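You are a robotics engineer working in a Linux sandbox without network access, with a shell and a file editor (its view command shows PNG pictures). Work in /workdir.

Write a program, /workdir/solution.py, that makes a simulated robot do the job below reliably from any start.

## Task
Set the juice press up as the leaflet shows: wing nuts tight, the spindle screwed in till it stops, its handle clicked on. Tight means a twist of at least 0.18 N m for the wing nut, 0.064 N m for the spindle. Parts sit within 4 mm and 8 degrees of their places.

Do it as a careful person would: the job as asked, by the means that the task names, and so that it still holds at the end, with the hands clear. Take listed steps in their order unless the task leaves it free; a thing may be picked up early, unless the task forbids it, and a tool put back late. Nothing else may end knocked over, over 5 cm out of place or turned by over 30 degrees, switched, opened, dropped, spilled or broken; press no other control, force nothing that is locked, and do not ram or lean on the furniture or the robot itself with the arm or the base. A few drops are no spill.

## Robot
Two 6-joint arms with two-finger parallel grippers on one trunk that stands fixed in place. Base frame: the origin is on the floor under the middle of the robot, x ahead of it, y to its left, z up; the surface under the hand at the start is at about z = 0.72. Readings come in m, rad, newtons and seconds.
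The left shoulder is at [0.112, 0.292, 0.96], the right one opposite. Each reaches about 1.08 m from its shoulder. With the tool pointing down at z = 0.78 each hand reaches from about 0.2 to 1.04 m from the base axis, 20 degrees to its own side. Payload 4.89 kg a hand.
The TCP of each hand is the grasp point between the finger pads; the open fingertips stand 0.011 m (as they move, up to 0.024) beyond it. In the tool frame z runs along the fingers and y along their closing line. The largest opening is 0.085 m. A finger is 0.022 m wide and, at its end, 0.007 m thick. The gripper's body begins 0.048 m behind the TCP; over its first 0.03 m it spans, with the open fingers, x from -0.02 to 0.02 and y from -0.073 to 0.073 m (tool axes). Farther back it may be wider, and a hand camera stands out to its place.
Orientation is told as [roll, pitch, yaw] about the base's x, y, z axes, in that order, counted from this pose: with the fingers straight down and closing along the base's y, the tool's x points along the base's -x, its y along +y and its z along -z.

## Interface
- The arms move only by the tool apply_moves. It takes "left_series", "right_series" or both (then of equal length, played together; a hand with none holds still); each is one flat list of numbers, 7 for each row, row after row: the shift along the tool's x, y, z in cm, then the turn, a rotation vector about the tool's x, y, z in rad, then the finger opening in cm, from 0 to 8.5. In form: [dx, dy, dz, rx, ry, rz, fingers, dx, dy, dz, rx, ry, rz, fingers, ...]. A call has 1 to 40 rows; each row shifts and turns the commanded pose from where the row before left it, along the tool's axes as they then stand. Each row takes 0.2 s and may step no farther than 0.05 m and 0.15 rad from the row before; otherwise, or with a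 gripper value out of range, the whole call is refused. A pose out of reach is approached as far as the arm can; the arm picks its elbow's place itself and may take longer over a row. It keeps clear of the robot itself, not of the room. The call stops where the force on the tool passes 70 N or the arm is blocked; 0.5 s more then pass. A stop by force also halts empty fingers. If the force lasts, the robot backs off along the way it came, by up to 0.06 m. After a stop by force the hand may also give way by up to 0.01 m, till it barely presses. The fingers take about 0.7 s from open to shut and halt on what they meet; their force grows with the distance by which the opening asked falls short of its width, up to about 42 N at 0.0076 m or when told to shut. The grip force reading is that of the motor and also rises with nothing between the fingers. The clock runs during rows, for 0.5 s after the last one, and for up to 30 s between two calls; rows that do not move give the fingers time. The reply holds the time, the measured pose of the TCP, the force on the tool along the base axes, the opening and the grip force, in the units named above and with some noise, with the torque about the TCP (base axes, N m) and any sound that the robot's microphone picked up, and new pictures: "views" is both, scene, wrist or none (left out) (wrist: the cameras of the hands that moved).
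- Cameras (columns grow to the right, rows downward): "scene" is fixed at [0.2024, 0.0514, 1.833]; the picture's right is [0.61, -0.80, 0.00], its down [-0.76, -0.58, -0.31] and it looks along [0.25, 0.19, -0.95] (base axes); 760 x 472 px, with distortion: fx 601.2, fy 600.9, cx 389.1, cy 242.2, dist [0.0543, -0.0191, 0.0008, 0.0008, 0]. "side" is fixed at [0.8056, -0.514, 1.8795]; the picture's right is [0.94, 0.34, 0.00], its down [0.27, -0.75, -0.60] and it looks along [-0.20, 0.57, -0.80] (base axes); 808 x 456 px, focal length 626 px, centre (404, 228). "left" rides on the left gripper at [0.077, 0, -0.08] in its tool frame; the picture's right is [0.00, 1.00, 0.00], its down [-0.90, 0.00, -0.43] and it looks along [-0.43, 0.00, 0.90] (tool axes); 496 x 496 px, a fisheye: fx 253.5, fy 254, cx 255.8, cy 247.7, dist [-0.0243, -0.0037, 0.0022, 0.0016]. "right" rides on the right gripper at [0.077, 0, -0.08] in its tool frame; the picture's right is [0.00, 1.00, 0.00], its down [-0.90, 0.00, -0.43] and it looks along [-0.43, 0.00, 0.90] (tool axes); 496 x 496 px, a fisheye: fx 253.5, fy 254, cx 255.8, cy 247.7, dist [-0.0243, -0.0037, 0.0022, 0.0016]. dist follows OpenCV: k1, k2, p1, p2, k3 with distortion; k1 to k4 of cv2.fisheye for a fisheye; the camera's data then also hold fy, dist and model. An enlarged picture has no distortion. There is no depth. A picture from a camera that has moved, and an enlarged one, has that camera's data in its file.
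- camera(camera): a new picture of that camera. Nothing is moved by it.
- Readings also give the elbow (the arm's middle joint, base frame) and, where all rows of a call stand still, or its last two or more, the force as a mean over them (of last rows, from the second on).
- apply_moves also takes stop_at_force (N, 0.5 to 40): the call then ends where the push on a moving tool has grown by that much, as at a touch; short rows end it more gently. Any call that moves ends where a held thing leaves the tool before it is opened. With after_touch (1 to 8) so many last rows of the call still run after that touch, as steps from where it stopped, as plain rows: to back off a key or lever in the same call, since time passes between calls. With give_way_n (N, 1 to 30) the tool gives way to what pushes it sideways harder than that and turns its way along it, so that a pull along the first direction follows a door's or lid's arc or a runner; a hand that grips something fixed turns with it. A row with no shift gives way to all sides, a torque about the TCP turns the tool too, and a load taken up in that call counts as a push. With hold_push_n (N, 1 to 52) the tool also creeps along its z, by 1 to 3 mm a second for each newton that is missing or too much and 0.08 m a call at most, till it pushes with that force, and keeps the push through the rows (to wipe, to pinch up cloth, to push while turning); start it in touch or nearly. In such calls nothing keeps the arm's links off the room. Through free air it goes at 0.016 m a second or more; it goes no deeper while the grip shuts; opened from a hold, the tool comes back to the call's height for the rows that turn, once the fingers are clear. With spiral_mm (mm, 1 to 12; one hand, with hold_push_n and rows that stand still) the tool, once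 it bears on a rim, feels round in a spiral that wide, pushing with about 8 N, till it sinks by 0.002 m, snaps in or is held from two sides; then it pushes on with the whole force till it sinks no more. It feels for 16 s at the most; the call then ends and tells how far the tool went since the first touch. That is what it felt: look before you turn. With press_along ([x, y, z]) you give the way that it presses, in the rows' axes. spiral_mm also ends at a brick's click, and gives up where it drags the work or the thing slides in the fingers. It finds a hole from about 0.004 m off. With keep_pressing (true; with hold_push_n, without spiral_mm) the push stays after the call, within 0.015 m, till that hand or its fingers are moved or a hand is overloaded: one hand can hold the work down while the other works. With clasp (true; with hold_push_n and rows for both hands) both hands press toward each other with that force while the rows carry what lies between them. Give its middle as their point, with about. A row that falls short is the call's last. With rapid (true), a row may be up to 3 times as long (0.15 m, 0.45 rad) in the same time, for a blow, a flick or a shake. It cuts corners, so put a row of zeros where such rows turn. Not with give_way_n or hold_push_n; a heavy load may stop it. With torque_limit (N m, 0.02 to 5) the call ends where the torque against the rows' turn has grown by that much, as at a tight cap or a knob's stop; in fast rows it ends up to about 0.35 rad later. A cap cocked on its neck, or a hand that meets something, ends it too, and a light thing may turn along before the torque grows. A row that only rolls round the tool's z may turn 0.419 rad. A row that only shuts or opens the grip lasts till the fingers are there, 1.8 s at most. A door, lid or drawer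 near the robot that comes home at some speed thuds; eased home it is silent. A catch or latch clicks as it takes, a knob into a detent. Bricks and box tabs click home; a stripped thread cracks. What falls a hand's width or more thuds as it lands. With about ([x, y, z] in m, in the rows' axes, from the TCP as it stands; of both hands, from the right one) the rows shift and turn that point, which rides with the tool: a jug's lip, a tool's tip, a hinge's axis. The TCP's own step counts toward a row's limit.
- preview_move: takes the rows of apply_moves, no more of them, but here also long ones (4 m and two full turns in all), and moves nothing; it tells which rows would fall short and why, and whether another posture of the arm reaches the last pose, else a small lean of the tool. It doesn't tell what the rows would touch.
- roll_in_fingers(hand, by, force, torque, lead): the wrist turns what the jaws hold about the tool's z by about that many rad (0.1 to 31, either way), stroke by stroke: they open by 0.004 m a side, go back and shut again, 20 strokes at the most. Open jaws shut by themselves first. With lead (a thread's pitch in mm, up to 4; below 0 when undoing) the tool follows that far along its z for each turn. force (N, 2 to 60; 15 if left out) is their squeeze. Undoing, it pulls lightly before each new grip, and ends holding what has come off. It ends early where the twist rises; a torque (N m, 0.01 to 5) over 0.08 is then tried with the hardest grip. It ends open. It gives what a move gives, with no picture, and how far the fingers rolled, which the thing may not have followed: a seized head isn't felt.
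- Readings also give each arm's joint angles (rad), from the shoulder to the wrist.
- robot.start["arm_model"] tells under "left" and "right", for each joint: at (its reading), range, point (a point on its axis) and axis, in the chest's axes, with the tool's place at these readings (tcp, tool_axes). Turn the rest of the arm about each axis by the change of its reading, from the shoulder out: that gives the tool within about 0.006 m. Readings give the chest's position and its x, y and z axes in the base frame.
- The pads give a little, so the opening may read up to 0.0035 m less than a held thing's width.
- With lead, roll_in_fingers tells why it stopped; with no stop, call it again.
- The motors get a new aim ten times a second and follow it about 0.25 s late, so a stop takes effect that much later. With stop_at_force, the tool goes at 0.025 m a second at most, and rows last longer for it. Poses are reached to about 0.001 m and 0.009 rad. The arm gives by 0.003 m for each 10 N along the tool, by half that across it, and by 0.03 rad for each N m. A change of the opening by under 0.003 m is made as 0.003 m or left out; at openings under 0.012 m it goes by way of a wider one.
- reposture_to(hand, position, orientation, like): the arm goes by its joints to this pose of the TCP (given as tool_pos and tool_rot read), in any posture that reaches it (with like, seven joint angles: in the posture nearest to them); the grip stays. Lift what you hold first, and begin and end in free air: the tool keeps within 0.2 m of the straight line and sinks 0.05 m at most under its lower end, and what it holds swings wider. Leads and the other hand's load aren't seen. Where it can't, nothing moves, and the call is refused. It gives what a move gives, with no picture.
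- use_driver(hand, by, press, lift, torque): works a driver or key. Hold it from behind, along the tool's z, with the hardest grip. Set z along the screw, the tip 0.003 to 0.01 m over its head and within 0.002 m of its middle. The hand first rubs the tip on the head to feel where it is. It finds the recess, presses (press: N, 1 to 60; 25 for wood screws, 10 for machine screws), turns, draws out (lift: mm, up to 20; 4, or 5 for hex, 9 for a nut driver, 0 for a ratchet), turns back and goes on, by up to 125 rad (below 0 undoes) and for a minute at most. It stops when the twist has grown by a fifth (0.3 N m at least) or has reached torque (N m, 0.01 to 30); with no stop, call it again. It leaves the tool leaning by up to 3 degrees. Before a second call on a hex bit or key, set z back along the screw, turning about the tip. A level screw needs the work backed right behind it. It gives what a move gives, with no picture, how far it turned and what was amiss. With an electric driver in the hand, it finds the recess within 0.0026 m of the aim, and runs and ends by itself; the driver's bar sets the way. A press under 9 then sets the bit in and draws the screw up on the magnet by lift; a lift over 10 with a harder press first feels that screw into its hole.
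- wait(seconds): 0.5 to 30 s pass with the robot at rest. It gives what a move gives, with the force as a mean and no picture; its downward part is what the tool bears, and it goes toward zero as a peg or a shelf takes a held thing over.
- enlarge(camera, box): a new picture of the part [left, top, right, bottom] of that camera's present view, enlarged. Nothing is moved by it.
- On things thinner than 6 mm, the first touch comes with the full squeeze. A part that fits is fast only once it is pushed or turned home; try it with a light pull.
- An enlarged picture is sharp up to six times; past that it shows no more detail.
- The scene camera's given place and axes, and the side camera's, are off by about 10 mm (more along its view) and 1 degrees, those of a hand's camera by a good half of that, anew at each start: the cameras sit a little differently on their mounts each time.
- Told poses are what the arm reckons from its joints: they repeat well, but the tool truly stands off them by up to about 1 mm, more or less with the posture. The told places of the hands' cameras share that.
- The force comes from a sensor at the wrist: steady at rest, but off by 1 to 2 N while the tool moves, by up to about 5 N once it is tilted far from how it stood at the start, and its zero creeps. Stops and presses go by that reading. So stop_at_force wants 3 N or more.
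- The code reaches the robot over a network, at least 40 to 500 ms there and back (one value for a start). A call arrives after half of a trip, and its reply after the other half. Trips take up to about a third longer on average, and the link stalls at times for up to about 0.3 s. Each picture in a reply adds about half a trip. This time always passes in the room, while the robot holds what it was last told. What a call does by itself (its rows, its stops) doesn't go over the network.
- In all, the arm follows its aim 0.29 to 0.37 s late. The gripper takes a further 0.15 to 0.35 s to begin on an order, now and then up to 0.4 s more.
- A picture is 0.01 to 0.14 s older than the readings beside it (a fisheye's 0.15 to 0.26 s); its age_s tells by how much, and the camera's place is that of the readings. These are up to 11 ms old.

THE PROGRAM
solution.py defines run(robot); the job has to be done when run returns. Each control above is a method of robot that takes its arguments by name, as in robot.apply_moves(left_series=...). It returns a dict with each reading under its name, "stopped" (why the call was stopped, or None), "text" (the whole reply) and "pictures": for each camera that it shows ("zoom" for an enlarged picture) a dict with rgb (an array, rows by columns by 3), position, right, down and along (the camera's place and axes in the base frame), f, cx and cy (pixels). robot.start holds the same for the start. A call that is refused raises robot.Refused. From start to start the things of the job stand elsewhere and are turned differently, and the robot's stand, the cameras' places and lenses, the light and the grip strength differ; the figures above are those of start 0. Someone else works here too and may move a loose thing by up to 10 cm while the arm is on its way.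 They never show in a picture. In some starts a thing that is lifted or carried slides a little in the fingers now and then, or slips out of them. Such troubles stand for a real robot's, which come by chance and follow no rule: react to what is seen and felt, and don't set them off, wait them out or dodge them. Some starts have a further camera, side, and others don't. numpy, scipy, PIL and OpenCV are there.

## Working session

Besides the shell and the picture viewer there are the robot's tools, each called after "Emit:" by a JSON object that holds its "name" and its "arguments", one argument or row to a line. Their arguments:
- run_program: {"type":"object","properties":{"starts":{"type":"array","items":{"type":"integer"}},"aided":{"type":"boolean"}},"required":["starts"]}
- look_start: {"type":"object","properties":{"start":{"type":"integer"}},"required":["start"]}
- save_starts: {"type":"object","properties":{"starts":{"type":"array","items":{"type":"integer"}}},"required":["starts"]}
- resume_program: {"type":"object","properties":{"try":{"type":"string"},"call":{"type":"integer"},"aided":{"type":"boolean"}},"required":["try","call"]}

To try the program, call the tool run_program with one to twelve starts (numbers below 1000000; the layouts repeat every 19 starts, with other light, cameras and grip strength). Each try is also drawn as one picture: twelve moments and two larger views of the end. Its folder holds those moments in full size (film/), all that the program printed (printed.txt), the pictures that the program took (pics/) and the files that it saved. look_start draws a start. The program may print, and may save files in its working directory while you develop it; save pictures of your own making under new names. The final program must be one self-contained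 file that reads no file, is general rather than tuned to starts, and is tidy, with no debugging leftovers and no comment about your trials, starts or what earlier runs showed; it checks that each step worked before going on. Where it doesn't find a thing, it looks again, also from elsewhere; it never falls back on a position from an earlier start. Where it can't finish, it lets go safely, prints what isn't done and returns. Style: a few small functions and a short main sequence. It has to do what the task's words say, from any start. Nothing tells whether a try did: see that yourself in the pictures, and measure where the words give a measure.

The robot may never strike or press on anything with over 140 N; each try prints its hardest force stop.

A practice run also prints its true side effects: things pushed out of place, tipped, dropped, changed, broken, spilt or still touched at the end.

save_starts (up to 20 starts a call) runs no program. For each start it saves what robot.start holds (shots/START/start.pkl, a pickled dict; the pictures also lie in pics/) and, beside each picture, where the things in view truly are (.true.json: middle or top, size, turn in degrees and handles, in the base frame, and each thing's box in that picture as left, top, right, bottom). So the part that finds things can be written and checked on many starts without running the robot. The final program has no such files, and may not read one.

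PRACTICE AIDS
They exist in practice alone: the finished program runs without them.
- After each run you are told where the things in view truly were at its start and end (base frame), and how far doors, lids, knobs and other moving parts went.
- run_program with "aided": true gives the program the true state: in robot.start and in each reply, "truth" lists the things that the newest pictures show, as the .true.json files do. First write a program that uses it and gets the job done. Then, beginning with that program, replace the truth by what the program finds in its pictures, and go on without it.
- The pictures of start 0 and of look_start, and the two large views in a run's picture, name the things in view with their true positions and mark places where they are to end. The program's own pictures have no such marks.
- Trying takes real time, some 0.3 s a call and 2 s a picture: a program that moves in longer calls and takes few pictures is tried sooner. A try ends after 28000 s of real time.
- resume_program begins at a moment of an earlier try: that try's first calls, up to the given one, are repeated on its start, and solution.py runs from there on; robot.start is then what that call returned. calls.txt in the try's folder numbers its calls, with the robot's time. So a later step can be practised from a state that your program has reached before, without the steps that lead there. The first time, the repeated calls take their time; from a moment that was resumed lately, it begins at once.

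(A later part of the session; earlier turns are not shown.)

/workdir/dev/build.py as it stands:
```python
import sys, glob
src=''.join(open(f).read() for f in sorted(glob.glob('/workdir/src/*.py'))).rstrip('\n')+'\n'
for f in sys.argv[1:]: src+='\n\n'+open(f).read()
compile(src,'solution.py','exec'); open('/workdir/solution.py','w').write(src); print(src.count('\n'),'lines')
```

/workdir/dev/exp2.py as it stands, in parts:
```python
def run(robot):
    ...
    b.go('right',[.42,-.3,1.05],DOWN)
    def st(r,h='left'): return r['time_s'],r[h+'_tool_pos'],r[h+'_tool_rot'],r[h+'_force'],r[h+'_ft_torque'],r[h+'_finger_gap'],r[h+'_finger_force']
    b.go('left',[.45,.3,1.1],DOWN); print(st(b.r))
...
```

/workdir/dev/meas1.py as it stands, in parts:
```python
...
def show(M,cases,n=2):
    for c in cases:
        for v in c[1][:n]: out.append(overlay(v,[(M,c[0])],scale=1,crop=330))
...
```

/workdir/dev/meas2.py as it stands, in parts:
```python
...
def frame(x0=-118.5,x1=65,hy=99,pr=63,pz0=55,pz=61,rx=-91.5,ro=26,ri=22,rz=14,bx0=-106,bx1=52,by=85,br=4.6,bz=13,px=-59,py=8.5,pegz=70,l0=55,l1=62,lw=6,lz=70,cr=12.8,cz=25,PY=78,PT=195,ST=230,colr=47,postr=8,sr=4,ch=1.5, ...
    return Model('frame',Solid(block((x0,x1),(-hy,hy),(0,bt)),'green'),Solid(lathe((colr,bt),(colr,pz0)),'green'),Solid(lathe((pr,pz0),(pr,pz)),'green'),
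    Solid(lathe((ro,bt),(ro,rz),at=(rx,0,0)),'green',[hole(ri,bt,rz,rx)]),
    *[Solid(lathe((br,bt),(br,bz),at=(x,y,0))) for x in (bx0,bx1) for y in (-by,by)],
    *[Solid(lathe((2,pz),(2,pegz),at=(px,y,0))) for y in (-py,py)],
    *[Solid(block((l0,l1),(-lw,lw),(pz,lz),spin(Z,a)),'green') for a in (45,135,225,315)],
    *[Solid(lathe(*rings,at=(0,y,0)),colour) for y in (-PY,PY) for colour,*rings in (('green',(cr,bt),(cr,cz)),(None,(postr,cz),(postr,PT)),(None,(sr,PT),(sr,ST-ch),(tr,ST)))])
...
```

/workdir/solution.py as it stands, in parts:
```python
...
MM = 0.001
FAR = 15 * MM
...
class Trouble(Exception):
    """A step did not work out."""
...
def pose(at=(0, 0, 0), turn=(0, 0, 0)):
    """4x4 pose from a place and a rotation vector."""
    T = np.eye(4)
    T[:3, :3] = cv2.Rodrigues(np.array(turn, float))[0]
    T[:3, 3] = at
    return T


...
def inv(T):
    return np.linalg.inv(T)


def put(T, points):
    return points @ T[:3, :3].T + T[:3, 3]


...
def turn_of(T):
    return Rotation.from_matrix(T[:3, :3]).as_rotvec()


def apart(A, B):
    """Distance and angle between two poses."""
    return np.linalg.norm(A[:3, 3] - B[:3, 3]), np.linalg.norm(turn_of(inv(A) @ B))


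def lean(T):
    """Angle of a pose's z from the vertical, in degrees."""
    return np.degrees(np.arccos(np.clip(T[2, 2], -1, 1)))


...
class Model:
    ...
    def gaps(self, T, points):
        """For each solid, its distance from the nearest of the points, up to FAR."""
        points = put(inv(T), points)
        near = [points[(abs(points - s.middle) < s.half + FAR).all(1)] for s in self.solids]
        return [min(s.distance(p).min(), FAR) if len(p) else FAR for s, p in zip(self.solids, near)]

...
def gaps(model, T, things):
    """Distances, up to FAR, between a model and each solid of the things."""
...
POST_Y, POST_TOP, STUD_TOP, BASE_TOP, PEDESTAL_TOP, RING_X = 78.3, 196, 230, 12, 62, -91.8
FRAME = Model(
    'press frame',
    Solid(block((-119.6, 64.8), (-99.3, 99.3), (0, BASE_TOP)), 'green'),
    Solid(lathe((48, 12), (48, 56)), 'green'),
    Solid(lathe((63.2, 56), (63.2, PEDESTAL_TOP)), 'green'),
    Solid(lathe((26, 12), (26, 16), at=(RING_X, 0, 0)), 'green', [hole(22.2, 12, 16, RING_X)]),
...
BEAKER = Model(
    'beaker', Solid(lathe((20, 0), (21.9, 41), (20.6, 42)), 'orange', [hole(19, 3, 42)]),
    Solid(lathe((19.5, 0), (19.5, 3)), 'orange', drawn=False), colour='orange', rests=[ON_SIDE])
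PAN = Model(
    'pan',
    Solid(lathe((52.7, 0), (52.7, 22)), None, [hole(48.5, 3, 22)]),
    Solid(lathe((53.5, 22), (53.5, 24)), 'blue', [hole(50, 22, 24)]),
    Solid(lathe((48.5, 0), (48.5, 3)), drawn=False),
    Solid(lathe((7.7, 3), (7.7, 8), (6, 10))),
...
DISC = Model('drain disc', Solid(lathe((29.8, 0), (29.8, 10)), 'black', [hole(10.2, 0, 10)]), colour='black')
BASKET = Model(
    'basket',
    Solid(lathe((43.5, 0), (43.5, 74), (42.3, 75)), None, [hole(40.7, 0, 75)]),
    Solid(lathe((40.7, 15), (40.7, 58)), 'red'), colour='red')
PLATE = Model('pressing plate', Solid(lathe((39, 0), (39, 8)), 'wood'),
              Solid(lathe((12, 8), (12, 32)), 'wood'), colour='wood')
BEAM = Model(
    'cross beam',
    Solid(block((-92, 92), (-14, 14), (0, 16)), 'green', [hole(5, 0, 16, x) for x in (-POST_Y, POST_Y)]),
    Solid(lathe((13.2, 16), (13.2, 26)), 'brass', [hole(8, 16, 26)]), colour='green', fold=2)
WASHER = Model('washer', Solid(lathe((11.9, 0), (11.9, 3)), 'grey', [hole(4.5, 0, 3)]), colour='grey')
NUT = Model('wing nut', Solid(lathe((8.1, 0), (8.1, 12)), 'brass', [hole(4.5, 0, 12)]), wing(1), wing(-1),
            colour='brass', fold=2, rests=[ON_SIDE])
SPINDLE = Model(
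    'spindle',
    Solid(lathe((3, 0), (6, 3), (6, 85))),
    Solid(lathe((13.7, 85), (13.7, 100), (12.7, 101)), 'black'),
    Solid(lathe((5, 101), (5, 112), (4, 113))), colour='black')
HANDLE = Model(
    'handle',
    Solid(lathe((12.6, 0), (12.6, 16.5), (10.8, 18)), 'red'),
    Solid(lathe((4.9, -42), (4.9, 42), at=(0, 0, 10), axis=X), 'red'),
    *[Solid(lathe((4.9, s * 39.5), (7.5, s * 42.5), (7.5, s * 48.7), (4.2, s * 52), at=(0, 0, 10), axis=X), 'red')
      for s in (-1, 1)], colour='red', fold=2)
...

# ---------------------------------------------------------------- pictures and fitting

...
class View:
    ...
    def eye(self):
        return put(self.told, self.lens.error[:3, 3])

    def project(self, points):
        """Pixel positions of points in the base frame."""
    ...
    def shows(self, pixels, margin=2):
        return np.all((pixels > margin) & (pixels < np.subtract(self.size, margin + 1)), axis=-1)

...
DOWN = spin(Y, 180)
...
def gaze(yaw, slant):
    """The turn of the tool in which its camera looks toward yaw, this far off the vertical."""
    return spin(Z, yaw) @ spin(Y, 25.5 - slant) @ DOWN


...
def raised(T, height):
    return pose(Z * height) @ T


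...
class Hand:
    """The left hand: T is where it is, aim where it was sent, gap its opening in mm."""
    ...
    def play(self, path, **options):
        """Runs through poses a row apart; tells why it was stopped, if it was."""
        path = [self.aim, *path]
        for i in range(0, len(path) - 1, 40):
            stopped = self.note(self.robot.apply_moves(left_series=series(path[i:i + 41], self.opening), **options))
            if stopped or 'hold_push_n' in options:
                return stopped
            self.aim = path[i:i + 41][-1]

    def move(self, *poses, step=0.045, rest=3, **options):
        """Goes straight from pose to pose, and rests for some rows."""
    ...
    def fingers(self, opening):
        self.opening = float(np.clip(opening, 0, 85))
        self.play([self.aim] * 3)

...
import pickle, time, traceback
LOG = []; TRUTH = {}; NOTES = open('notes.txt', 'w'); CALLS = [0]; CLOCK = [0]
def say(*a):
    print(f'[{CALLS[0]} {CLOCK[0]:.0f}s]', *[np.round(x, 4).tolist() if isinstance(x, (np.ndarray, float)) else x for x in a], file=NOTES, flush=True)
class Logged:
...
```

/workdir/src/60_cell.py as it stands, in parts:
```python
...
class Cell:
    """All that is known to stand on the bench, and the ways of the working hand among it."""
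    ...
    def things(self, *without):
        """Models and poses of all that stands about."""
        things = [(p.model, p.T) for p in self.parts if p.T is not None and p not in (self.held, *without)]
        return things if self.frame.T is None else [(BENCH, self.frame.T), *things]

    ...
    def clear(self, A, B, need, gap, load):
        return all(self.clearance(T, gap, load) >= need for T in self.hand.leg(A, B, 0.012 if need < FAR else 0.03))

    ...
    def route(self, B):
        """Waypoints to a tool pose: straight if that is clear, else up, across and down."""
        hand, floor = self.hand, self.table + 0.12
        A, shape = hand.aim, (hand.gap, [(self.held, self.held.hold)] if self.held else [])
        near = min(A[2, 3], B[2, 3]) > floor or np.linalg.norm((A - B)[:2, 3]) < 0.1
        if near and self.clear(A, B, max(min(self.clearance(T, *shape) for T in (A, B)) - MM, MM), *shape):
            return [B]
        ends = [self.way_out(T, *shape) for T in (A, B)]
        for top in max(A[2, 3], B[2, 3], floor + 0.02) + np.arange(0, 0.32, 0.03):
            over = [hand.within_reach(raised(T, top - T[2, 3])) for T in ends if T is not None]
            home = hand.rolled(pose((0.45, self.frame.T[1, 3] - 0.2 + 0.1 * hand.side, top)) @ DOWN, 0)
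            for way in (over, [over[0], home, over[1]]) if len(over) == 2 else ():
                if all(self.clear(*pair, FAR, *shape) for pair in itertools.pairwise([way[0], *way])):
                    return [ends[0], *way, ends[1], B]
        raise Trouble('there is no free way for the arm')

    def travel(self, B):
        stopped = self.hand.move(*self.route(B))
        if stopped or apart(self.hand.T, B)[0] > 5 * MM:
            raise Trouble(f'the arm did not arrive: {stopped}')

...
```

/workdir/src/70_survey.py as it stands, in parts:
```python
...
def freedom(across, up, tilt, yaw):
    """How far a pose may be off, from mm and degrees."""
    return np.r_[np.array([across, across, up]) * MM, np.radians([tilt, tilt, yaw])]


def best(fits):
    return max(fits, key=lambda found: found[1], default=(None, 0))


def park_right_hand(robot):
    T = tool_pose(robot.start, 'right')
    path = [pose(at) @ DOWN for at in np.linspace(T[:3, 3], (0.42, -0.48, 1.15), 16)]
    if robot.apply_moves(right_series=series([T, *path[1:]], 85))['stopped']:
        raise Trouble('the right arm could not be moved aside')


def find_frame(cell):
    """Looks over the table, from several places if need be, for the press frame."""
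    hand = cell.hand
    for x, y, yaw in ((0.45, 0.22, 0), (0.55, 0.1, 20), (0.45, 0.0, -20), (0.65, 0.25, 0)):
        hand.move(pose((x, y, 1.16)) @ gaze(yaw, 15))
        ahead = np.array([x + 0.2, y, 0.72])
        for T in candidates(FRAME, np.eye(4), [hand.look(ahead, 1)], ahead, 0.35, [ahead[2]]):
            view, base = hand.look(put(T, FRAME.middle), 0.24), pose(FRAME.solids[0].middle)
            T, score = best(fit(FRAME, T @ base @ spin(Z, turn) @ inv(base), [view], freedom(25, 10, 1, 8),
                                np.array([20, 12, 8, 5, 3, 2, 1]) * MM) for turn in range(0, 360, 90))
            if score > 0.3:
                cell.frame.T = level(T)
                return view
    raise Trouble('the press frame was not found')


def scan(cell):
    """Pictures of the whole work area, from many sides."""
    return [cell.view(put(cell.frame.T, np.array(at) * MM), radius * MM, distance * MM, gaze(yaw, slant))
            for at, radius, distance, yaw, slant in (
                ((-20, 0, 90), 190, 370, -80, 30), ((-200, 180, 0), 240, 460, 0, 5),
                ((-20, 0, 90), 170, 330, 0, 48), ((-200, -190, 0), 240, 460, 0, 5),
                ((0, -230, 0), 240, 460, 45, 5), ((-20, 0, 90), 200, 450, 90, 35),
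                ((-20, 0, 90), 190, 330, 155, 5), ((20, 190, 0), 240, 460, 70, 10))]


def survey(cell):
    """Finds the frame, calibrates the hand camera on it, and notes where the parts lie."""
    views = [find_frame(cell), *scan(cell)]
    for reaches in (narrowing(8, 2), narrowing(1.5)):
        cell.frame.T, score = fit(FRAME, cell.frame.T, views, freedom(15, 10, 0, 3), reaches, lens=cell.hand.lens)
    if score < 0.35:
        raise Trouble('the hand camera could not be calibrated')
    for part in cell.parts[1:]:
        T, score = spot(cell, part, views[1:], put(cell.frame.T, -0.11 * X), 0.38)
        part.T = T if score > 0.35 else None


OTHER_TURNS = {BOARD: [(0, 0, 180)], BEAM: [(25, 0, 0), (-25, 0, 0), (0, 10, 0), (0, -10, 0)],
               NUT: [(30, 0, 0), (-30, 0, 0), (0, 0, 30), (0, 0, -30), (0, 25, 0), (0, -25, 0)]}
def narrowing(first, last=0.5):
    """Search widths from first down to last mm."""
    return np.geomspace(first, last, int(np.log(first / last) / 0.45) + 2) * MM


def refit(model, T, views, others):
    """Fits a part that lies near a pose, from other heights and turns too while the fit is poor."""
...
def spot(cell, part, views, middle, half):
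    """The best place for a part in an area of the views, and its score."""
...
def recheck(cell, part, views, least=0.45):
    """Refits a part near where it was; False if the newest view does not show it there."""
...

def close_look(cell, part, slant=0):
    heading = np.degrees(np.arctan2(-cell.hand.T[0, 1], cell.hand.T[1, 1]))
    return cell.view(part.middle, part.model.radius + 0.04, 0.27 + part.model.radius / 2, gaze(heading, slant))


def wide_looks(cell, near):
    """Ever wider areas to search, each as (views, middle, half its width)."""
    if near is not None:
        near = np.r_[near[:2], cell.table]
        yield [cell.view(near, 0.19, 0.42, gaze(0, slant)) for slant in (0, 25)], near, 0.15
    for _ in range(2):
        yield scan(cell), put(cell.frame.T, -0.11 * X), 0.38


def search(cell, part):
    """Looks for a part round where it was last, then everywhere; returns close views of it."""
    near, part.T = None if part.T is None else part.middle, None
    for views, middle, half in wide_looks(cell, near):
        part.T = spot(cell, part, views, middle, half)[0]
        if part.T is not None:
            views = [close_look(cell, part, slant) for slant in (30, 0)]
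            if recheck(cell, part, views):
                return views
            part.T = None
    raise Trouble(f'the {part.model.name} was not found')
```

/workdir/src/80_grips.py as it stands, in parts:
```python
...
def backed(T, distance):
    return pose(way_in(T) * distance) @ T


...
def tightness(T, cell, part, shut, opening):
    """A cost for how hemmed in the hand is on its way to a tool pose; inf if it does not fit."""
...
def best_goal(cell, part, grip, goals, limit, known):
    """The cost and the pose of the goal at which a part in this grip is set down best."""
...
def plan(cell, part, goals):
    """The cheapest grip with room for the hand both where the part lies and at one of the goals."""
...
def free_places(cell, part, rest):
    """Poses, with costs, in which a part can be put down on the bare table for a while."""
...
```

```bash
cd /workdir && python - <<'E'
s=open('/workdir/src/60_cell.py').read()
s=s.replace("""        for top in max(A[2, 3], B[2, 3], floor + 0.02) + np.arange(0, 0.32, 0.03):
""","""        tops = max(A[2, 3], B[2, 3], floor + 0.02) + np.arange(0, 0.32, 0.03)
        for need, top in itertools.product((FAR, 4 * MM, MM), tops):
""").replace("self.clear(*pair, FAR, *shape)","self.clear(*pair, need, *shape)")
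open('/workdir/src/60_cell.py','w').write(s)
s=open('/workdir/src/70_survey.py').read()
a=s.index("def park_right_hand"); b=s.index("def find_frame")
s=s[:a]+'''def park(cell, hand):
    """Takes a hand out of the other's way."""
    y = -0.48 if hand is cell.right else cell.frame.T[1, 3] + 0.1
    home = pose((0.4, y, 1.2)) @ DOWN
    if hand.move(*(cell.route(home) if hand is cell.hand else [home])):
        raise Trouble(f'the {hand.name} arm could not be moved aside')


def work_with(cell, hand):
    """Changes hands; a camera that is used for the first time is calibrated on the frame."""
    if hand is not cell.hand:
        park(cell, cell.hand)
        cell.hand = hand
    if not hand.lens.error[:3, 3].any():
        calibrate(cell, scan(cell, FRAME_VIEWS), freedom(0.3, 0.3, 0, 0.1))


'''+s[b:]
a=s.index("def scan(cell)"); b=s.index("OTHER_TURNS")
s=s[:a]+'''# Point in the frame, radius and distance (mm), then the yaw and slant of the gaze (degrees).
WIDE_VIEWS = [((-20, 0, 90), 190, 370, -80, 30), ((-200, 180, 0), 240, 460, 0, 5),
              ((-20, 0, 90), 170, 330, 0, 48), ((-200, -190, 0), 240, 460, 0, 5),
              ((0, -230, 0), 240, 460, 45, 5), ((-20, 0, 90), 200, 450, 90, 35),
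              ((-20, 0, 90), 190, 330, 155, 5), ((20, 190, 0), 240, 460, 70, 10)]
FRAME_VIEWS = [((-20, 0, 90), 170, 330, 10, 45), ((-40, -120, 40), 240, 420, 40, 25),
               ((-20, 0, 90), 170, 330, 90, 45), ((-20, -60, 60), 220, 360, 140, 25)]


def scan(cell, views=WIDE_VIEWS):
    return [cell.view(put(cell.frame.T, np.array(at) * MM), radius * MM, distance * MM, gaze(yaw, slant))
            for at, radius, distance, yaw, slant in views]


def calibrate(cell, views, slack):
    """Solves for the hand camera's error on its mount; returns the frame's pose as the views show it."""
    T = cell.frame.T
    for reaches in (narrowing(10, 2), narrowing(1.5)):
        T, score = fit(FRAME, T, views, slack, reaches, cell.things(cell.frame)[1:], cell.hand.lens)
    if score < 0.35:
        cell.hand.lens.error = np.eye(4)
        raise Trouble(f'the {cell.hand.name} camera could not be calibrated')
    return T


def survey(cell):
    """Finds the frame, calibrates the left camera on it, and notes where the parts lie."""
    park(cell, cell.right)
    views = [find_frame(cell), *scan(cell)]
    cell.frame.T = calibrate(cell, views, freedom(15, 10, 0, 3))
    for part in cell.parts[1:]:
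        T, score = spot(cell, part, views[1:], put(cell.frame.T, -0.11 * X), 0.38)
        part.T = T if score > 0.35 else None


'''+s[b:]
a=s.index("def close_look"); b=s.index("def wide_looks")
s=s[:a]+'''def close_looks(cell, part):
    """Two close views of a part, from different sides."""
    heading = np.degrees(np.arctan2(-cell.hand.T[0, 1], cell.hand.T[1, 1]))
    return [cell.view(part.middle, part.model.radius + 0.05, 0.27 + part.model.radius / 2, gaze(heading, slant))
            for slant in (0, 32)]


'''+s[b:]
s=s.replace("views = [close_look(cell, part, slant) for slant in (30, 0)]","views = close_looks(cell, part)")
s=s.rstrip('\n')+'''


def find(cell, part):
    """Brings the poses of a part and of its neighbours up to date; returns close views of it."""
    views = [] if part.T is None else close_looks(cell, part)
    if not (views and recheck(cell, part, views)):
        views = search(cell, part)
    for other in cell.parts[1:]:
        if other is not part and not other.seated and other.T is not None:
            if all(view.shows(view.project(other.middle), 20) for view in views):
                recheck(cell, other, views)
    return views


'''
open('/workdir/src/70_survey.py','w').write(s)
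E
cat > src/85_handle.py <<'E'
# ---------------------------------------------------------------- picking up and setting down

def check_hold(cell, point, radius):
    """Pictures a spot and refits the held part in that picture; returns the view."""
    hand, part = cell.hand, cell.held
    view, others = hand.look(point, radius), cell.things()[1:]
    T, score = fit(part.model, hand.T @ part.hold, [view], freedom(1, 1, 2, 2), narrowing(1.5), others)
    if score < 0.55:
        T, score = best([(T, score + 0.05), refit(part.model, hand.T @ part.hold, [view], others)])
    part.T = T
    if score < 0.35 or part.model.distance(T, put(hand.T, np.array([0.012 * Z]))) > 0.02:
        cell.held = None
        raise Trouble(f'the {part.model.name} is not in the hand')
    part.hold = inv(hand.T) @ T
    return view


def approach(cell, part, goals, views):
    """Brings the open hand over a part, as seen from there; returns the grip, or None if there is none."""
    hand = cell.hand
    for _ in range(4):
        grip = plan(cell, part, goals)
        if not grip:
            return None
        if apart(hand.T, backed(part.T @ grip.T, HOVER))[0] > 3 * MM or abs(hand.gap - grip.opening) > 2:
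            hand.opening = grip.opening
            cell.travel(backed(part.T @ grip.T, HOVER))
        planned, views = part.T, [*views[-2:], hand.look(part.middle, part.model.radius + 0.012)]
        if not recheck(cell, part, views):
            views = search(cell, part)
        elif (apart(planned, part.T)[0] < 4 * MM and apart(planned, part.T)[1] < 0.12
              and tightness(part.T @ grip.T, cell, part, grip.width, grip.opening) < np.inf):
            return grip
    raise Trouble(f'the {part.model.name} could not be approached')


def close_on(cell, part, grip):
    """Goes down from hovering, and shuts the fingers on a part."""
    hand, T = cell.hand, part.T @ grip.T
    hand.move(backed(T, HOVER), rest=0)
    hand.move(T, step=3.5 * MM, stop_at_force=6)
    if apart(hand.T, T)[0] > 2.5 * MM:
        raise Trouble(f'the fingers met something beside the {part.model.name}')
    hand.fingers(grip.width - 10)
    if not -5 < hand.gap - grip.width < 4:
        raise Trouble(f'the fingers missed the {part.model.name}')
    cell.held, part.hold = part, inv(hand.T) @ part.T


def pick(cell, part, goals, views):
    """Picks a part up so that it can be set down at one of the goals; False if there is no way to."""
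    grip = approach(cell, part, goals, views)
    if grip:
        close_on(cell, part, grip)
        if cell.hand.move(raised(cell.hand.aim, LIFT), step=4 * MM, stop_at_force=20):
            raise Trouble(f'the {part.model.name} did not come free')
        check_hold(cell, put(cell.hand.T @ part.hold, part.model.middle), part.model.radius + 0.012)
    return bool(grip)


def carry(cell, goals, height, support=None):
    """Takes the held part to a height over the best goal; returns that goal as seen from there."""
    hand, part = cell.hand, cell.held
    for _ in range(3):
        held = Grip(inv(part.hold), hand.gap + 1, None, 0)
        goal = best_goal(cell, part, held, [(cost, raised(T, 2 * MM)) for cost, T in goals], np.inf, {})[1]
        if goal is None:
            raise Trouble(f'there is no room to set the {part.model.name} down')
        goal = raised(goal, -2 * MM)
        cell.travel(raised(goal, height) @ held.T)
        view = check_hold(cell, put(raised(goal, height / 2), part.model.middle), part.model.radius + height / 2 + 0.02)
        if apart(part.hold, inv(held.T))[0] < 3 * MM and apart(part.hold, inv(held.T))[1] < 0.07:
            break
    if support:
        others = [*cell.things(support)[1:], (part.model, part.T)]
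        T, score = fit(support.model, support.T, [view], freedom(1, 0.1, 0, 0), narrowing(1.5), others)
        if score > 0.3:
            goal = T @ inv(support.T) @ goal
    return goal


def lower(cell, goal, entry):
    """Lowers the held part to a goal, feeling for the way in if it lands on a rim."""
    hand, part = cell.hand, cell.held

    def short():
        return (hand.T @ part.hold - goal)[2, 3]

    if not hand.move(raised(goal, entry + 6 * MM) @ inv(part.hold), step=5 * MM, stop_at_force=8):
        hand.move(raised(goal, -0.5 * MM) @ inv(part.hold), step=2.5 * MM, stop_at_force=8)
    if 2 * MM < short() < entry + 3 * MM:
        hand.play([hand.aim] * 3, hold_push_n=8, spiral_mm=4, press_along=(-hand.T[2, :3]).tolist())
        hand.move(raised(hand.T, -short()), step=2.5 * MM, stop_at_force=8)
    if short() > 2 * MM:
        raise Trouble(f'the {part.model.name} did not go down into its place')


def release(cell):
    """Opens the fingers and lifts the hand off the part."""
    hand, part = cell.hand, cell.held
    part.T, cell.held = hand.T @ part.hold, None
    hand.fingers(hand.gap + LET_GO + 2)
    if hand.move(backed(hand.aim, HOVER), step=5 * MM, stop_at_force=8):
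        raise Trouble(f'the hand did not come clear of the {part.model.name}')


E
cat > src/90_steps.py <<'E'
# ---------------------------------------------------------------- the steps of the leaflet

def put_aside(cell, part):
    """Moves a part to a free place on the table with either hand; False if neither can."""
    for hand, rest in itertools.product((cell.left, cell.right), part.model.rests[::-1]):
        working, cell.hand = cell.hand, hand
        places = free_places(cell, part, rest)
        possible, cell.hand = places and plan(cell, part, places), working
        if possible:
            work_with(cell, hand)
            if pick(cell, part, places, find(cell, part)):
                lower(cell, carry(cell, places, 0.02), 0)
                release(cell)
                return True
    return False


def make_way(cell, part):
    """Moves a part, or else what hems it in, to where it can be picked up."""
    others = [p for p in cell.parts[2:] if p is not part and not p.seated and p.T is not None and p.model is not SPINDLE]
    near = sorted((min(gaps(p.model, p.T, [(part.model, raised(part.T, 5 * MM))]))
                   + np.linalg.norm(p.middle - part.middle) - p.model.radius, i) for i, p in enumerate(others))
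    if not any(put_aside(cell, p) for p in [part, *[others[i] for gap, i in near if gap < 0.12]]):
        raise Trouble(f'the {part.model.name} cannot be reached')


Step = collections.namedtuple('Step', 'model on at turns entry finish', defaults=[None])


def place_of(cell, step):
    """The part on which a step's part sits, and the pose in which it belongs there."""
    x, y, z = np.array(step.at) * MM
    support = next(part for part in cell.parts if part.model is step.on)
    return support, pose((*put(support.T, np.array([x, y, 0]))[:2], cell.table + z), turn_of(cell.frame.T))


def bring(cell, part, step):
    """Picks a step's part up and lowers it to its place."""
    support, place = place_of(cell, step)
    goals = [(0, place @ turn) for turn in step.turns]
    for _ in range(5):
        work_with(cell, cell.left)
        if pick(cell, part, goals, find(cell, part)):
            return lower(cell, carry(cell, goals, (step.entry + 14) * MM, support), step.entry * MM)
        make_way(cell, part)
    raise Trouble(f'the {part.model.name} cannot be brought to its place')


STEPS = [Step(BEAKER, FRAME, (RING_X, 0, BASE_TOP), ROUND, 4),
         Step(PAN, FRAME, (0, 0, PEDESTAL_TOP), ROUND[:1], 9),
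         Step(DISC, PAN, (0, 0, 65), ROUND, 21),
         Step(BASKET, PAN, (0, 0, 65), ROUND, 21),
         Step(PLATE, BASKET, (0, 0, 123.7), ROUND, 16),
         Step(BEAM, FRAME, (0, 0, POST_TOP), ACROSS, 34),
         *[Step(WASHER, FRAME, (0, y, 214), ROUND, 16) for y in (POST_Y, -POST_Y)],
         *[Step(NUT, FRAME, (0, y, 227), ROUND, 3) for y in (POST_Y, -POST_Y)],
         Step(SPINDLE, BEAM, (0, 0, 218), ROUND, 4),
         Step(HANDLE, SPINDLE, (0, 0, 255), ACROSS, 14)]
E
cat > dev/hooks.py <<'E'
# ======== dev hooks
import pickle, time, traceback
TRUTH = {}; NOTES = open('notes.txt', 'w'); CALLS = [0]; CLOCK = [0]; DEPTH = [0]; CELL = []
def fmt(x):
    if isinstance(x, np.ndarray) and x.shape == (4, 4):
        L = inv(CELL[0].frame.T) @ x if CELL and CELL[0].frame.T is not None else x
        return f"<{L[0,3]*1e3:.1f},{L[1,3]*1e3:.1f},{L[2,3]*1e3:.1f} l{lean(L):.1f} y{np.degrees(np.arctan2(L[1,0],L[0,0])):.0f}>"
    if isinstance(x, Part): return x.model.name
    if isinstance(x, Grip): return f'Grip(w{x.width} c{x.cost:.1f} tilt{lean(x.T@DOWN):.0f})'
    return np.round(x, 3).tolist() if isinstance(x, (np.ndarray, float)) else x
def say(*a):
    print(f'[{CALLS[0]} {CLOCK[0]:.0f}s]' + ' ' * DEPTH[0], *[fmt(x) for x in a], file=NOTES, flush=True)
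class Logged:
    def __init__(s, robot):
        s._r = robot; s.start = robot.start; s.Refused = robot.Refused
        s.keep('start', {}, robot.start)
    def keep(s, name, k, r):
        CLOCK[0] = r.get('time_s', CLOCK[0])
        for t in r.get('truth') or []: TRUTH[(t['name'], tuple(np.round(t.get('middle', t.get('centre', (0, 0, 0)))[:2], 2)))] = t
        d = dict(r); d['pictures'] = {c: dict(p, rgb=cv2.imencode('.png', p['rgb'], [cv2.IMWRITE_PNG_COMPRESSION, 1])[1]) for c, p in (r.get('pictures') or {}).items()}
        with open('log.pkl', 'ab') as f: pickle.dump((CALLS[0], name, k, d), f)
        h = 'right' if 'right_series' in k else 'left'
        sound = [l for l in r.get('text', '').splitlines() if 'sound' in l.lower() or 'heard' in l.lower()]
        if name not in ('start', 'camera', 'enlarge') and (r.get('stopped') or sound or 'hold_push_n' in k or name != 'apply_moves'):
            say('  !', name, {a: b for a, b in k.items() if 'series' not in a and a != 'press_along'}, r.get('stopped'), sound, 'F', r[h + '_force'], 'M', r[h + '_ft_torque'])
    def __getattr__(s, name):
        def call(**k):
            r = getattr(s._r, name)(**k); CALLS[0] += 1; s.keep(name, k, r); return r
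        return call
def record(tag, **k):
    with open('rec.pkl', 'ab') as f: pickle.dump((CALLS[0], tag, k), f)
def state(cell):
    return dict(parts=[(p.T, p.hold, p.seated) for p in cell.parts], held=cell.parts.index(cell.held) if cell.held else None, hand=cell.hand.name,
                hands={h.name: (h.lens.error, h.lens.table, h.mount, h.opening, {k: v for k, v in h.picture.items() if k != 'rgb'}) for h in (cell.left, cell.right)})
_look = Hand.look
def look(self, point, radius):
    v = _look(self, point, radius); v.call = CALLS[0]
    record('look', T=self.T, gap=self.gap, point=point, radius=radius, side=self.name, state=state(CELL[0])); return v
Hand.look = look
LASTFIT = [None]
_fit = fit
def fit(*a, **k):
    LASTFIT[0] = _fit(*a, **k); return LASTFIT[0]
def spy(name, show):
    f = globals()[name]
    def g(*a, **k):
        DEPTH[0] += 1; t0 = time.process_time()
        try: r = f(*a, **k)
        except Trouble as e:
            if not getattr(e, 'told', 0): say(name, 'TROUBLE', e); e.told = 1
            raise
        finally: DEPTH[0] -= 1
        dt = time.process_time() - t0
        say(name, *show(r, *a), *([f'cpu {dt:.0f}s'] if dt > 8 else [])); record(name, state=state(CELL[0]))
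        return r
    globals()[name] = g
def feel(c): return ['gap', round(c.hand.gap, 1), 'F', np.round(c.hand.reply[c.hand.name + '_force'], 1).tolist()]
spy('calibrate', lambda r, c, *a: [c.hand.name, r[:3, 3], float(LASTFIT[0][1]), c.hand.lens.error[:3, 3] * 1e3])
spy('survey', lambda r, c: ['missing', [p.model.name for p in c.parts if p.T is None]])
spy('search', lambda r, c, p: [p, p.T])
spy('find', lambda r, c, p: [p, p.T, float(LASTFIT[0][1])])
spy('approach', lambda r, c, p, *a: [r, p.T, float(LASTFIT[0][1]), 'lean', round(lean(c.hand.T @ DOWN))])
spy('close_on', lambda r, c, p, g: [*feel(c), 'off', ((c.hand.T - p.T @ g.T)[:3, 3] * 1e3).round(1)])
_check = check_hold
def check_hold(cell, *a):
    p = cell.held; h0 = p.hold; v = _check(cell, *a); d = inv(h0) @ p.hold
    say('hold', p.T, 'moved', ((put(p.hold, p.model.middle) - put(h0, p.model.middle)) * 1e3).round(1), np.degrees(h0[:3, :3] @ turn_of(d)).round(1), float(LASTFIT[0][1]), *feel(cell)); return v
spy('carry', lambda r, c, *a: [r, float(LASTFIT[0][1]), 'lean', round(lean(c.hand.T @ DOWN))])
spy('lower', lambda r, c, *a: [c.hand.T @ c.held.hold, *feel(c)])
spy('release', lambda r, c: feel(c))
spy('put_aside', lambda r, c, p: [r, p, p.T])
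def begin(robot, saved=None):
    robot = Logged(robot)
    if saved:
        st = pickle.loads(bytes.fromhex(saved)); robot.start = dict(robot.start)
        robot.start['pictures'] = {n: dict(h[4], rgb=np.full((496, 496, 3), 128, np.uint8)) for n, h in st['hands'].items()}
    cell = Cell(robot); CELL.append(cell)
    if saved:
        for p, s in zip(cell.parts, st['parts']): p.T, p.hold, p.seated = s
        for h in (cell.left, cell.right): h.lens.error, h.lens.table, h.mount, h.opening, _ = st['hands'][h.name]
        cell.held = None if st['held'] is None else cell.parts[st['held']]; cell.hand = getattr(cell, st['hand'])
    return cell
E
cat > dev/exp4.py <<'E'
def run(robot):
    cell = begin(robot)
    try:
        survey(cell)
        for step in STEPS[:9]:
            part = next(p for p in cell.parts if p.model is step.model and not p.seated)
            say('=== STEP', part)
            bring(cell, part, step)
            if step.model is NUT: break
            release(cell)
            ok = recheck(cell, part, [cell.hand.look(part.middle, part.model.radius + 0.015)], 0.3)
            say('after', ok, part.T, float(LASTFIT[0][1])); part.seated = True
    except Exception:
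        say(traceback.format_exc()); print('failed')
E
python dev/build.py dev/hooks.py dev/exp4.py; python -c "
import os; os.chdir('/tmp'); exec(open('/workdir/solution.py').read())"
```

```text
1358 lines
```

Emit:
{"name": "run_program", "arguments": {
  "starts": [0,1,7,9],
  "aided": true
}}

```text
start 0: the program ran to its end; ended at 250 s after 91 calls; force stops 0; side effects: press basket is still touched; picture: runs/008_start0/film.png
truly, at the start (base frame, m): juice beaker middle [0.422, 0.456, 0.741], turned -54.0 degrees; juice pan middle [0.624, 0.44, 0.732], turned 19.0 degrees; drain disc middle [0.379, 0.183, 0.725], turned -52.0 degrees; press basket middle [0.324, 0.316, 0.757], turned 106.0 degrees; pressing plate middle [0.552, 0.585, 0.736], turned -8.0 degrees; cross beam middle [0.69, 0.022, 0.751], turned -90.0 degrees; washer middle [0.445, 0.082, 0.738], turned -90.0 degrees; washer middle [0.445, 0.017, 0.738], turned -90.0 degrees; wing nut middle [0.68, 0.162, 0.728], turned 125.0 degrees; wing nut middle [0.563, -0.079, 0.736], turned 1.0 degrees; spindle middle [0.535, -0.043, 0.784], turned -90.0 degrees; press handle middle [0.678, 0.264, 0.729], turned 69.0 degrees; mill seal middle [0.61, -0.14, 0.76], turned -13.0 degrees; cone sieve middle [0.52, -0.164, 0.76], turned 89.0 degrees; parts board middle [0.568, 0.022, 0.74], turned -90.0 degrees; brass collar middle [0.595, -0.195, 0.76], turned -124.0 degrees
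truly, at the end (base frame, m): juice beaker middle [0.483, 0.262, 0.753], turned -129.0 degrees; juice pan middle [0.561, 0.261, 0.794], turned -89.0 degrees; drain disc middle [0.576, 0.261, 0.791], turned 25.0 degrees; press basket middle [0.577, 0.263, 0.829], turned 136.0 degrees; pressing plate middle [0.552, 0.585, 0.736], turned -8.0 degrees; cross beam middle [0.69, 0.022, 0.751], turned -90.0 degrees; washer middle [0.445, 0.082, 0.738], turned -90.0 degrees; washer middle [0.445, 0.017, 0.738], turned -90.0 degrees; wing nut middle [0.68, 0.162, 0.728], turned 125.0 degrees; wing nut middle [0.563, -0.079, 0.736], turned 1.0 degrees; spindle middle [0.535, -0.043, 0.784], turned -90.0 degrees; press handle middle [0.678, 0.264, 0.729], turned 69.0 degrees; leaflet middle [0.834, 0.252, 0.853], turned -90.0 degrees; parts board middle [0.568, 0.022, 0.74], turned -90.0 degrees
failed

start 1: the program ran to its end; ended at 282 s after 111 calls; force stops 0; side effects: press plate is still touched; picture: runs/008_start1/film.png
truly, at the start (base frame, m): juice beaker middle [0.436, 0.496, 0.741], turned 162.0 degrees; juice pan middle [0.7, 0.5, 0.732], turned -95.0 degrees; drain disc middle [0.601, 0.16, 0.733], turned -26.0 degrees; press basket middle [0.395, 0.344, 0.757], turned -108.0 degrees; pressing plate middle [0.562, 0.518, 0.736], turned -16.0 degrees; cross beam middle [0.709, 0.007, 0.746], turned -8.0 degrees; washer middle [0.495, 0.132, 0.738], turned -90.0 degrees; washer middle [0.495, 0.067, 0.738], turned -90.0 degrees; wing nut middle [0.358, -0.02, 0.728], turned 179.0 degrees; wing nut middle [0.362, 0.182, 0.728], turned 51.0 degrees; spindle middle [0.585, 0.007, 0.784], turned -90.0 degrees; press handle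 middle [0.739, 0.228, 0.729], turned -112.0 degrees; cone sieve middle [0.57, -0.114, 0.76], turned 89.0 degrees
truly, at the end (base frame, m): juice beaker middle [0.533, 0.312, 0.753], turned 88.0 degrees; juice pan middle [0.611, 0.311, 0.794], turned -91.0 degrees; drain disc middle [0.624, 0.31, 0.791], turned -85.0 degrees; press basket middle [0.624, 0.31, 0.828], turned -102.0 degrees; pressing plate middle [0.623, 0.31, 0.865], turned -59.0 degrees; cross beam middle [0.709, 0.007, 0.746], turned -8.0 degrees; washer middle [0.495, 0.132, 0.738], turned -90.0 degrees; washer middle [0.495, 0.067, 0.738], turned -90.0 degrees; wing nut middle [0.358, -0.02, 0.728], turned 179.0 degrees; wing nut middle [0.362, 0.182, 0.728], turned 51.0 degrees; spindle middle [0.585, 0.007, 0.784], turned -90.0 degrees; press handle middle [0.739, 0.228, 0.729], turned -112.0 degrees; leaflet middle [0.884, 0.302, 0.853], turned -90.0 degrees; parts board middle [0.618, 0.072, 0.74], turned -90.0 degrees; mill seal middle [0.66, -0.09, 0.76], turned -13.0 degrees; cone sieve middle [0.57, -0.114, 0.76], turned 89.0 degrees
failed

start 7: the program ran to its end; ended at 240 s after 91 calls; force stops 0; side effects: press basket is still touched; picture: runs/008_start7/film.png
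truly, at the start (base frame, m): juice beaker middle [0.438, 0.496, 0.741], turned 45.0 degrees; juice pan middle [0.738, 0.434, 0.732], turned -80.0 degrees; drain disc middle [0.428, 0.103, 0.725], turned 45.0 degrees; press basket middle [0.52, 0.383, 0.757], turned 106.0 degrees; pressing plate middle [0.601, 0.496, 0.736], turned -180.0 degrees; cross beam middle [0.734, 0.087, 0.74], turned 40.0 degrees; washer middle [0.545, 0.032, 0.738], turned -90.0 degrees; washer middle [0.545, -0.033, 0.738], turned -90.0 degrees; wing nut middle [0.763, -0.027, 0.736], turned 144.0 degrees; wing nut middle [0.752, -0.089, 0.736], turned -125.0 degrees; spindle middle [0.635, -0.093, 0.784], turned -90.0 degrees; press handle middle [0.446, 0.236, 0.729], turned -144.0 degrees; cone sieve middle [0.62, -0.214, 0.76], turned 89.0 degrees; auger middle [0.54, -0.264, 0.76], turned -96.0 degrees; mill seal middle [0.71, -0.19, 0.76], turned -13.0 degrees; parts board middle [0.668, -0.028, 0.74], turned -90.0 degrees
truly, at the end (base frame, m): juice beaker middle [0.584, 0.213, 0.753], turned -48.0 degrees; juice pan middle [0.662, 0.212, 0.794], turned -88.0 degrees; drain disc middle [0.675, 0.212, 0.792], turned 131.0 degrees; press basket middle [0.673, 0.21, 0.829], turned 109.0 degrees; pressing plate middle [0.601, 0.496, 0.736], turned -180.0 degrees; cross beam middle [0.734, 0.087, 0.74], turned 40.0 degrees; washer middle [0.545, 0.032, 0.738], turned -90.0 degrees; washer middle [0.545, -0.033, 0.738], turned -90.0 degrees; wing nut middle [0.763, -0.027, 0.736], turned 144.0 degrees; wing nut middle [0.752, -0.089, 0.736], turned -125.0 degrees; spindle middle [0.635, -0.093, 0.784], turned -90.0 degrees; press handle middle [0.446, 0.236, 0.729], turned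 -144.0 degrees; parts board middle [0.668, -0.028, 0.74], turned -90.0 degrees; leaflet middle [0.934, 0.202, 0.853], turned -90.0 degrees; mill seal middle [0.71, -0.19, 0.76], turned -13.0 degrees; cone sieve middle [0.62, -0.214, 0.76], turned 89.0 degrees
failed

start 9: the program ran to its end; ended at 241 s after 91 calls; force stops 0; side effects: press basket is still touched; picture: runs/008_start9/film.png
truly, at the start (base frame, m): juice beaker middle [0.358, 0.287, 0.741], turned 56.0 degrees; juice pan middle [0.666, 0.5, 0.732], turned 55.0 degrees; drain disc middle [0.556, 0.076, 0.733], turned -172.0 degrees; press basket middle [0.474, 0.44, 0.757], turned -55.0 degrees; pressing plate middle [0.486, 0.561, 0.736], turned 91.0 degrees; cross beam middle [0.645, 0.117, 0.748], turned -35.0 degrees; washer middle [0.495, 0.082, 0.738], turned -90.0 degrees; washer middle [0.495, 0.017, 0.738], turned -90.0 degrees; wing nut middle [0.642, -0.004, 0.736], turned 109.0 degrees; wing nut middle [0.452, 0.249, 0.728], turned -52.0 degrees; spindle middle [0.585, -0.043, 0.784], turned -90.0 degrees; press handle middle [0.368, 0.061, 0.729], turned 130.0 degrees; cone sieve middle [0.57, -0.164, 0.76], turned 89.0 degrees; parts board middle [0.618, 0.022, 0.74], turned -90.0 degrees; auger middle [0.49, -0.214, 0.76], turned -96.0 degrees; mill seal middle [0.66, -0.14, 0.76], turned -13.0 degrees
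truly, at the end (base frame, m): juice beaker middle [0.533, 0.262, 0.753], turned -34.0 degrees; juice pan middle [0.61, 0.262, 0.794], turned -88.0 degrees; drain disc middle [0.624, 0.262, 0.791], turned -140.0 degrees; press basket middle [0.622, 0.261, 0.829], turned -50.0 degrees; pressing plate middle [0.486, 0.561, 0.736], turned 91.0 degrees; cross beam middle [0.645, 0.117, 0.748], turned -35.0 degrees; washer middle [0.495, 0.082, 0.738], turned -90.0 degrees; washer middle [0.495, 0.017, 0.738], turned -90.0 degrees; wing nut middle [0.642, -0.004, 0.736], turned 109.0 degrees; wing nut middle [0.452, 0.249, 0.728], turned -52.0 degrees; spindle middle [0.585, -0.043, 0.784], turned -90.0 degrees; press handle middle [0.368, 0.061, 0.729], turned 130.0 degrees; parts board middle [0.618, 0.022, 0.74], turned -90.0 degrees; leaflet middle [0.884, 0.252, 0.853], turned -90.0 degrees; mill seal middle [0.66, -0.14, 0.76], turned -13.0 degrees; cone sieve middle [0.57, -0.164, 0.76], turned 89.0 degrees
failed
```

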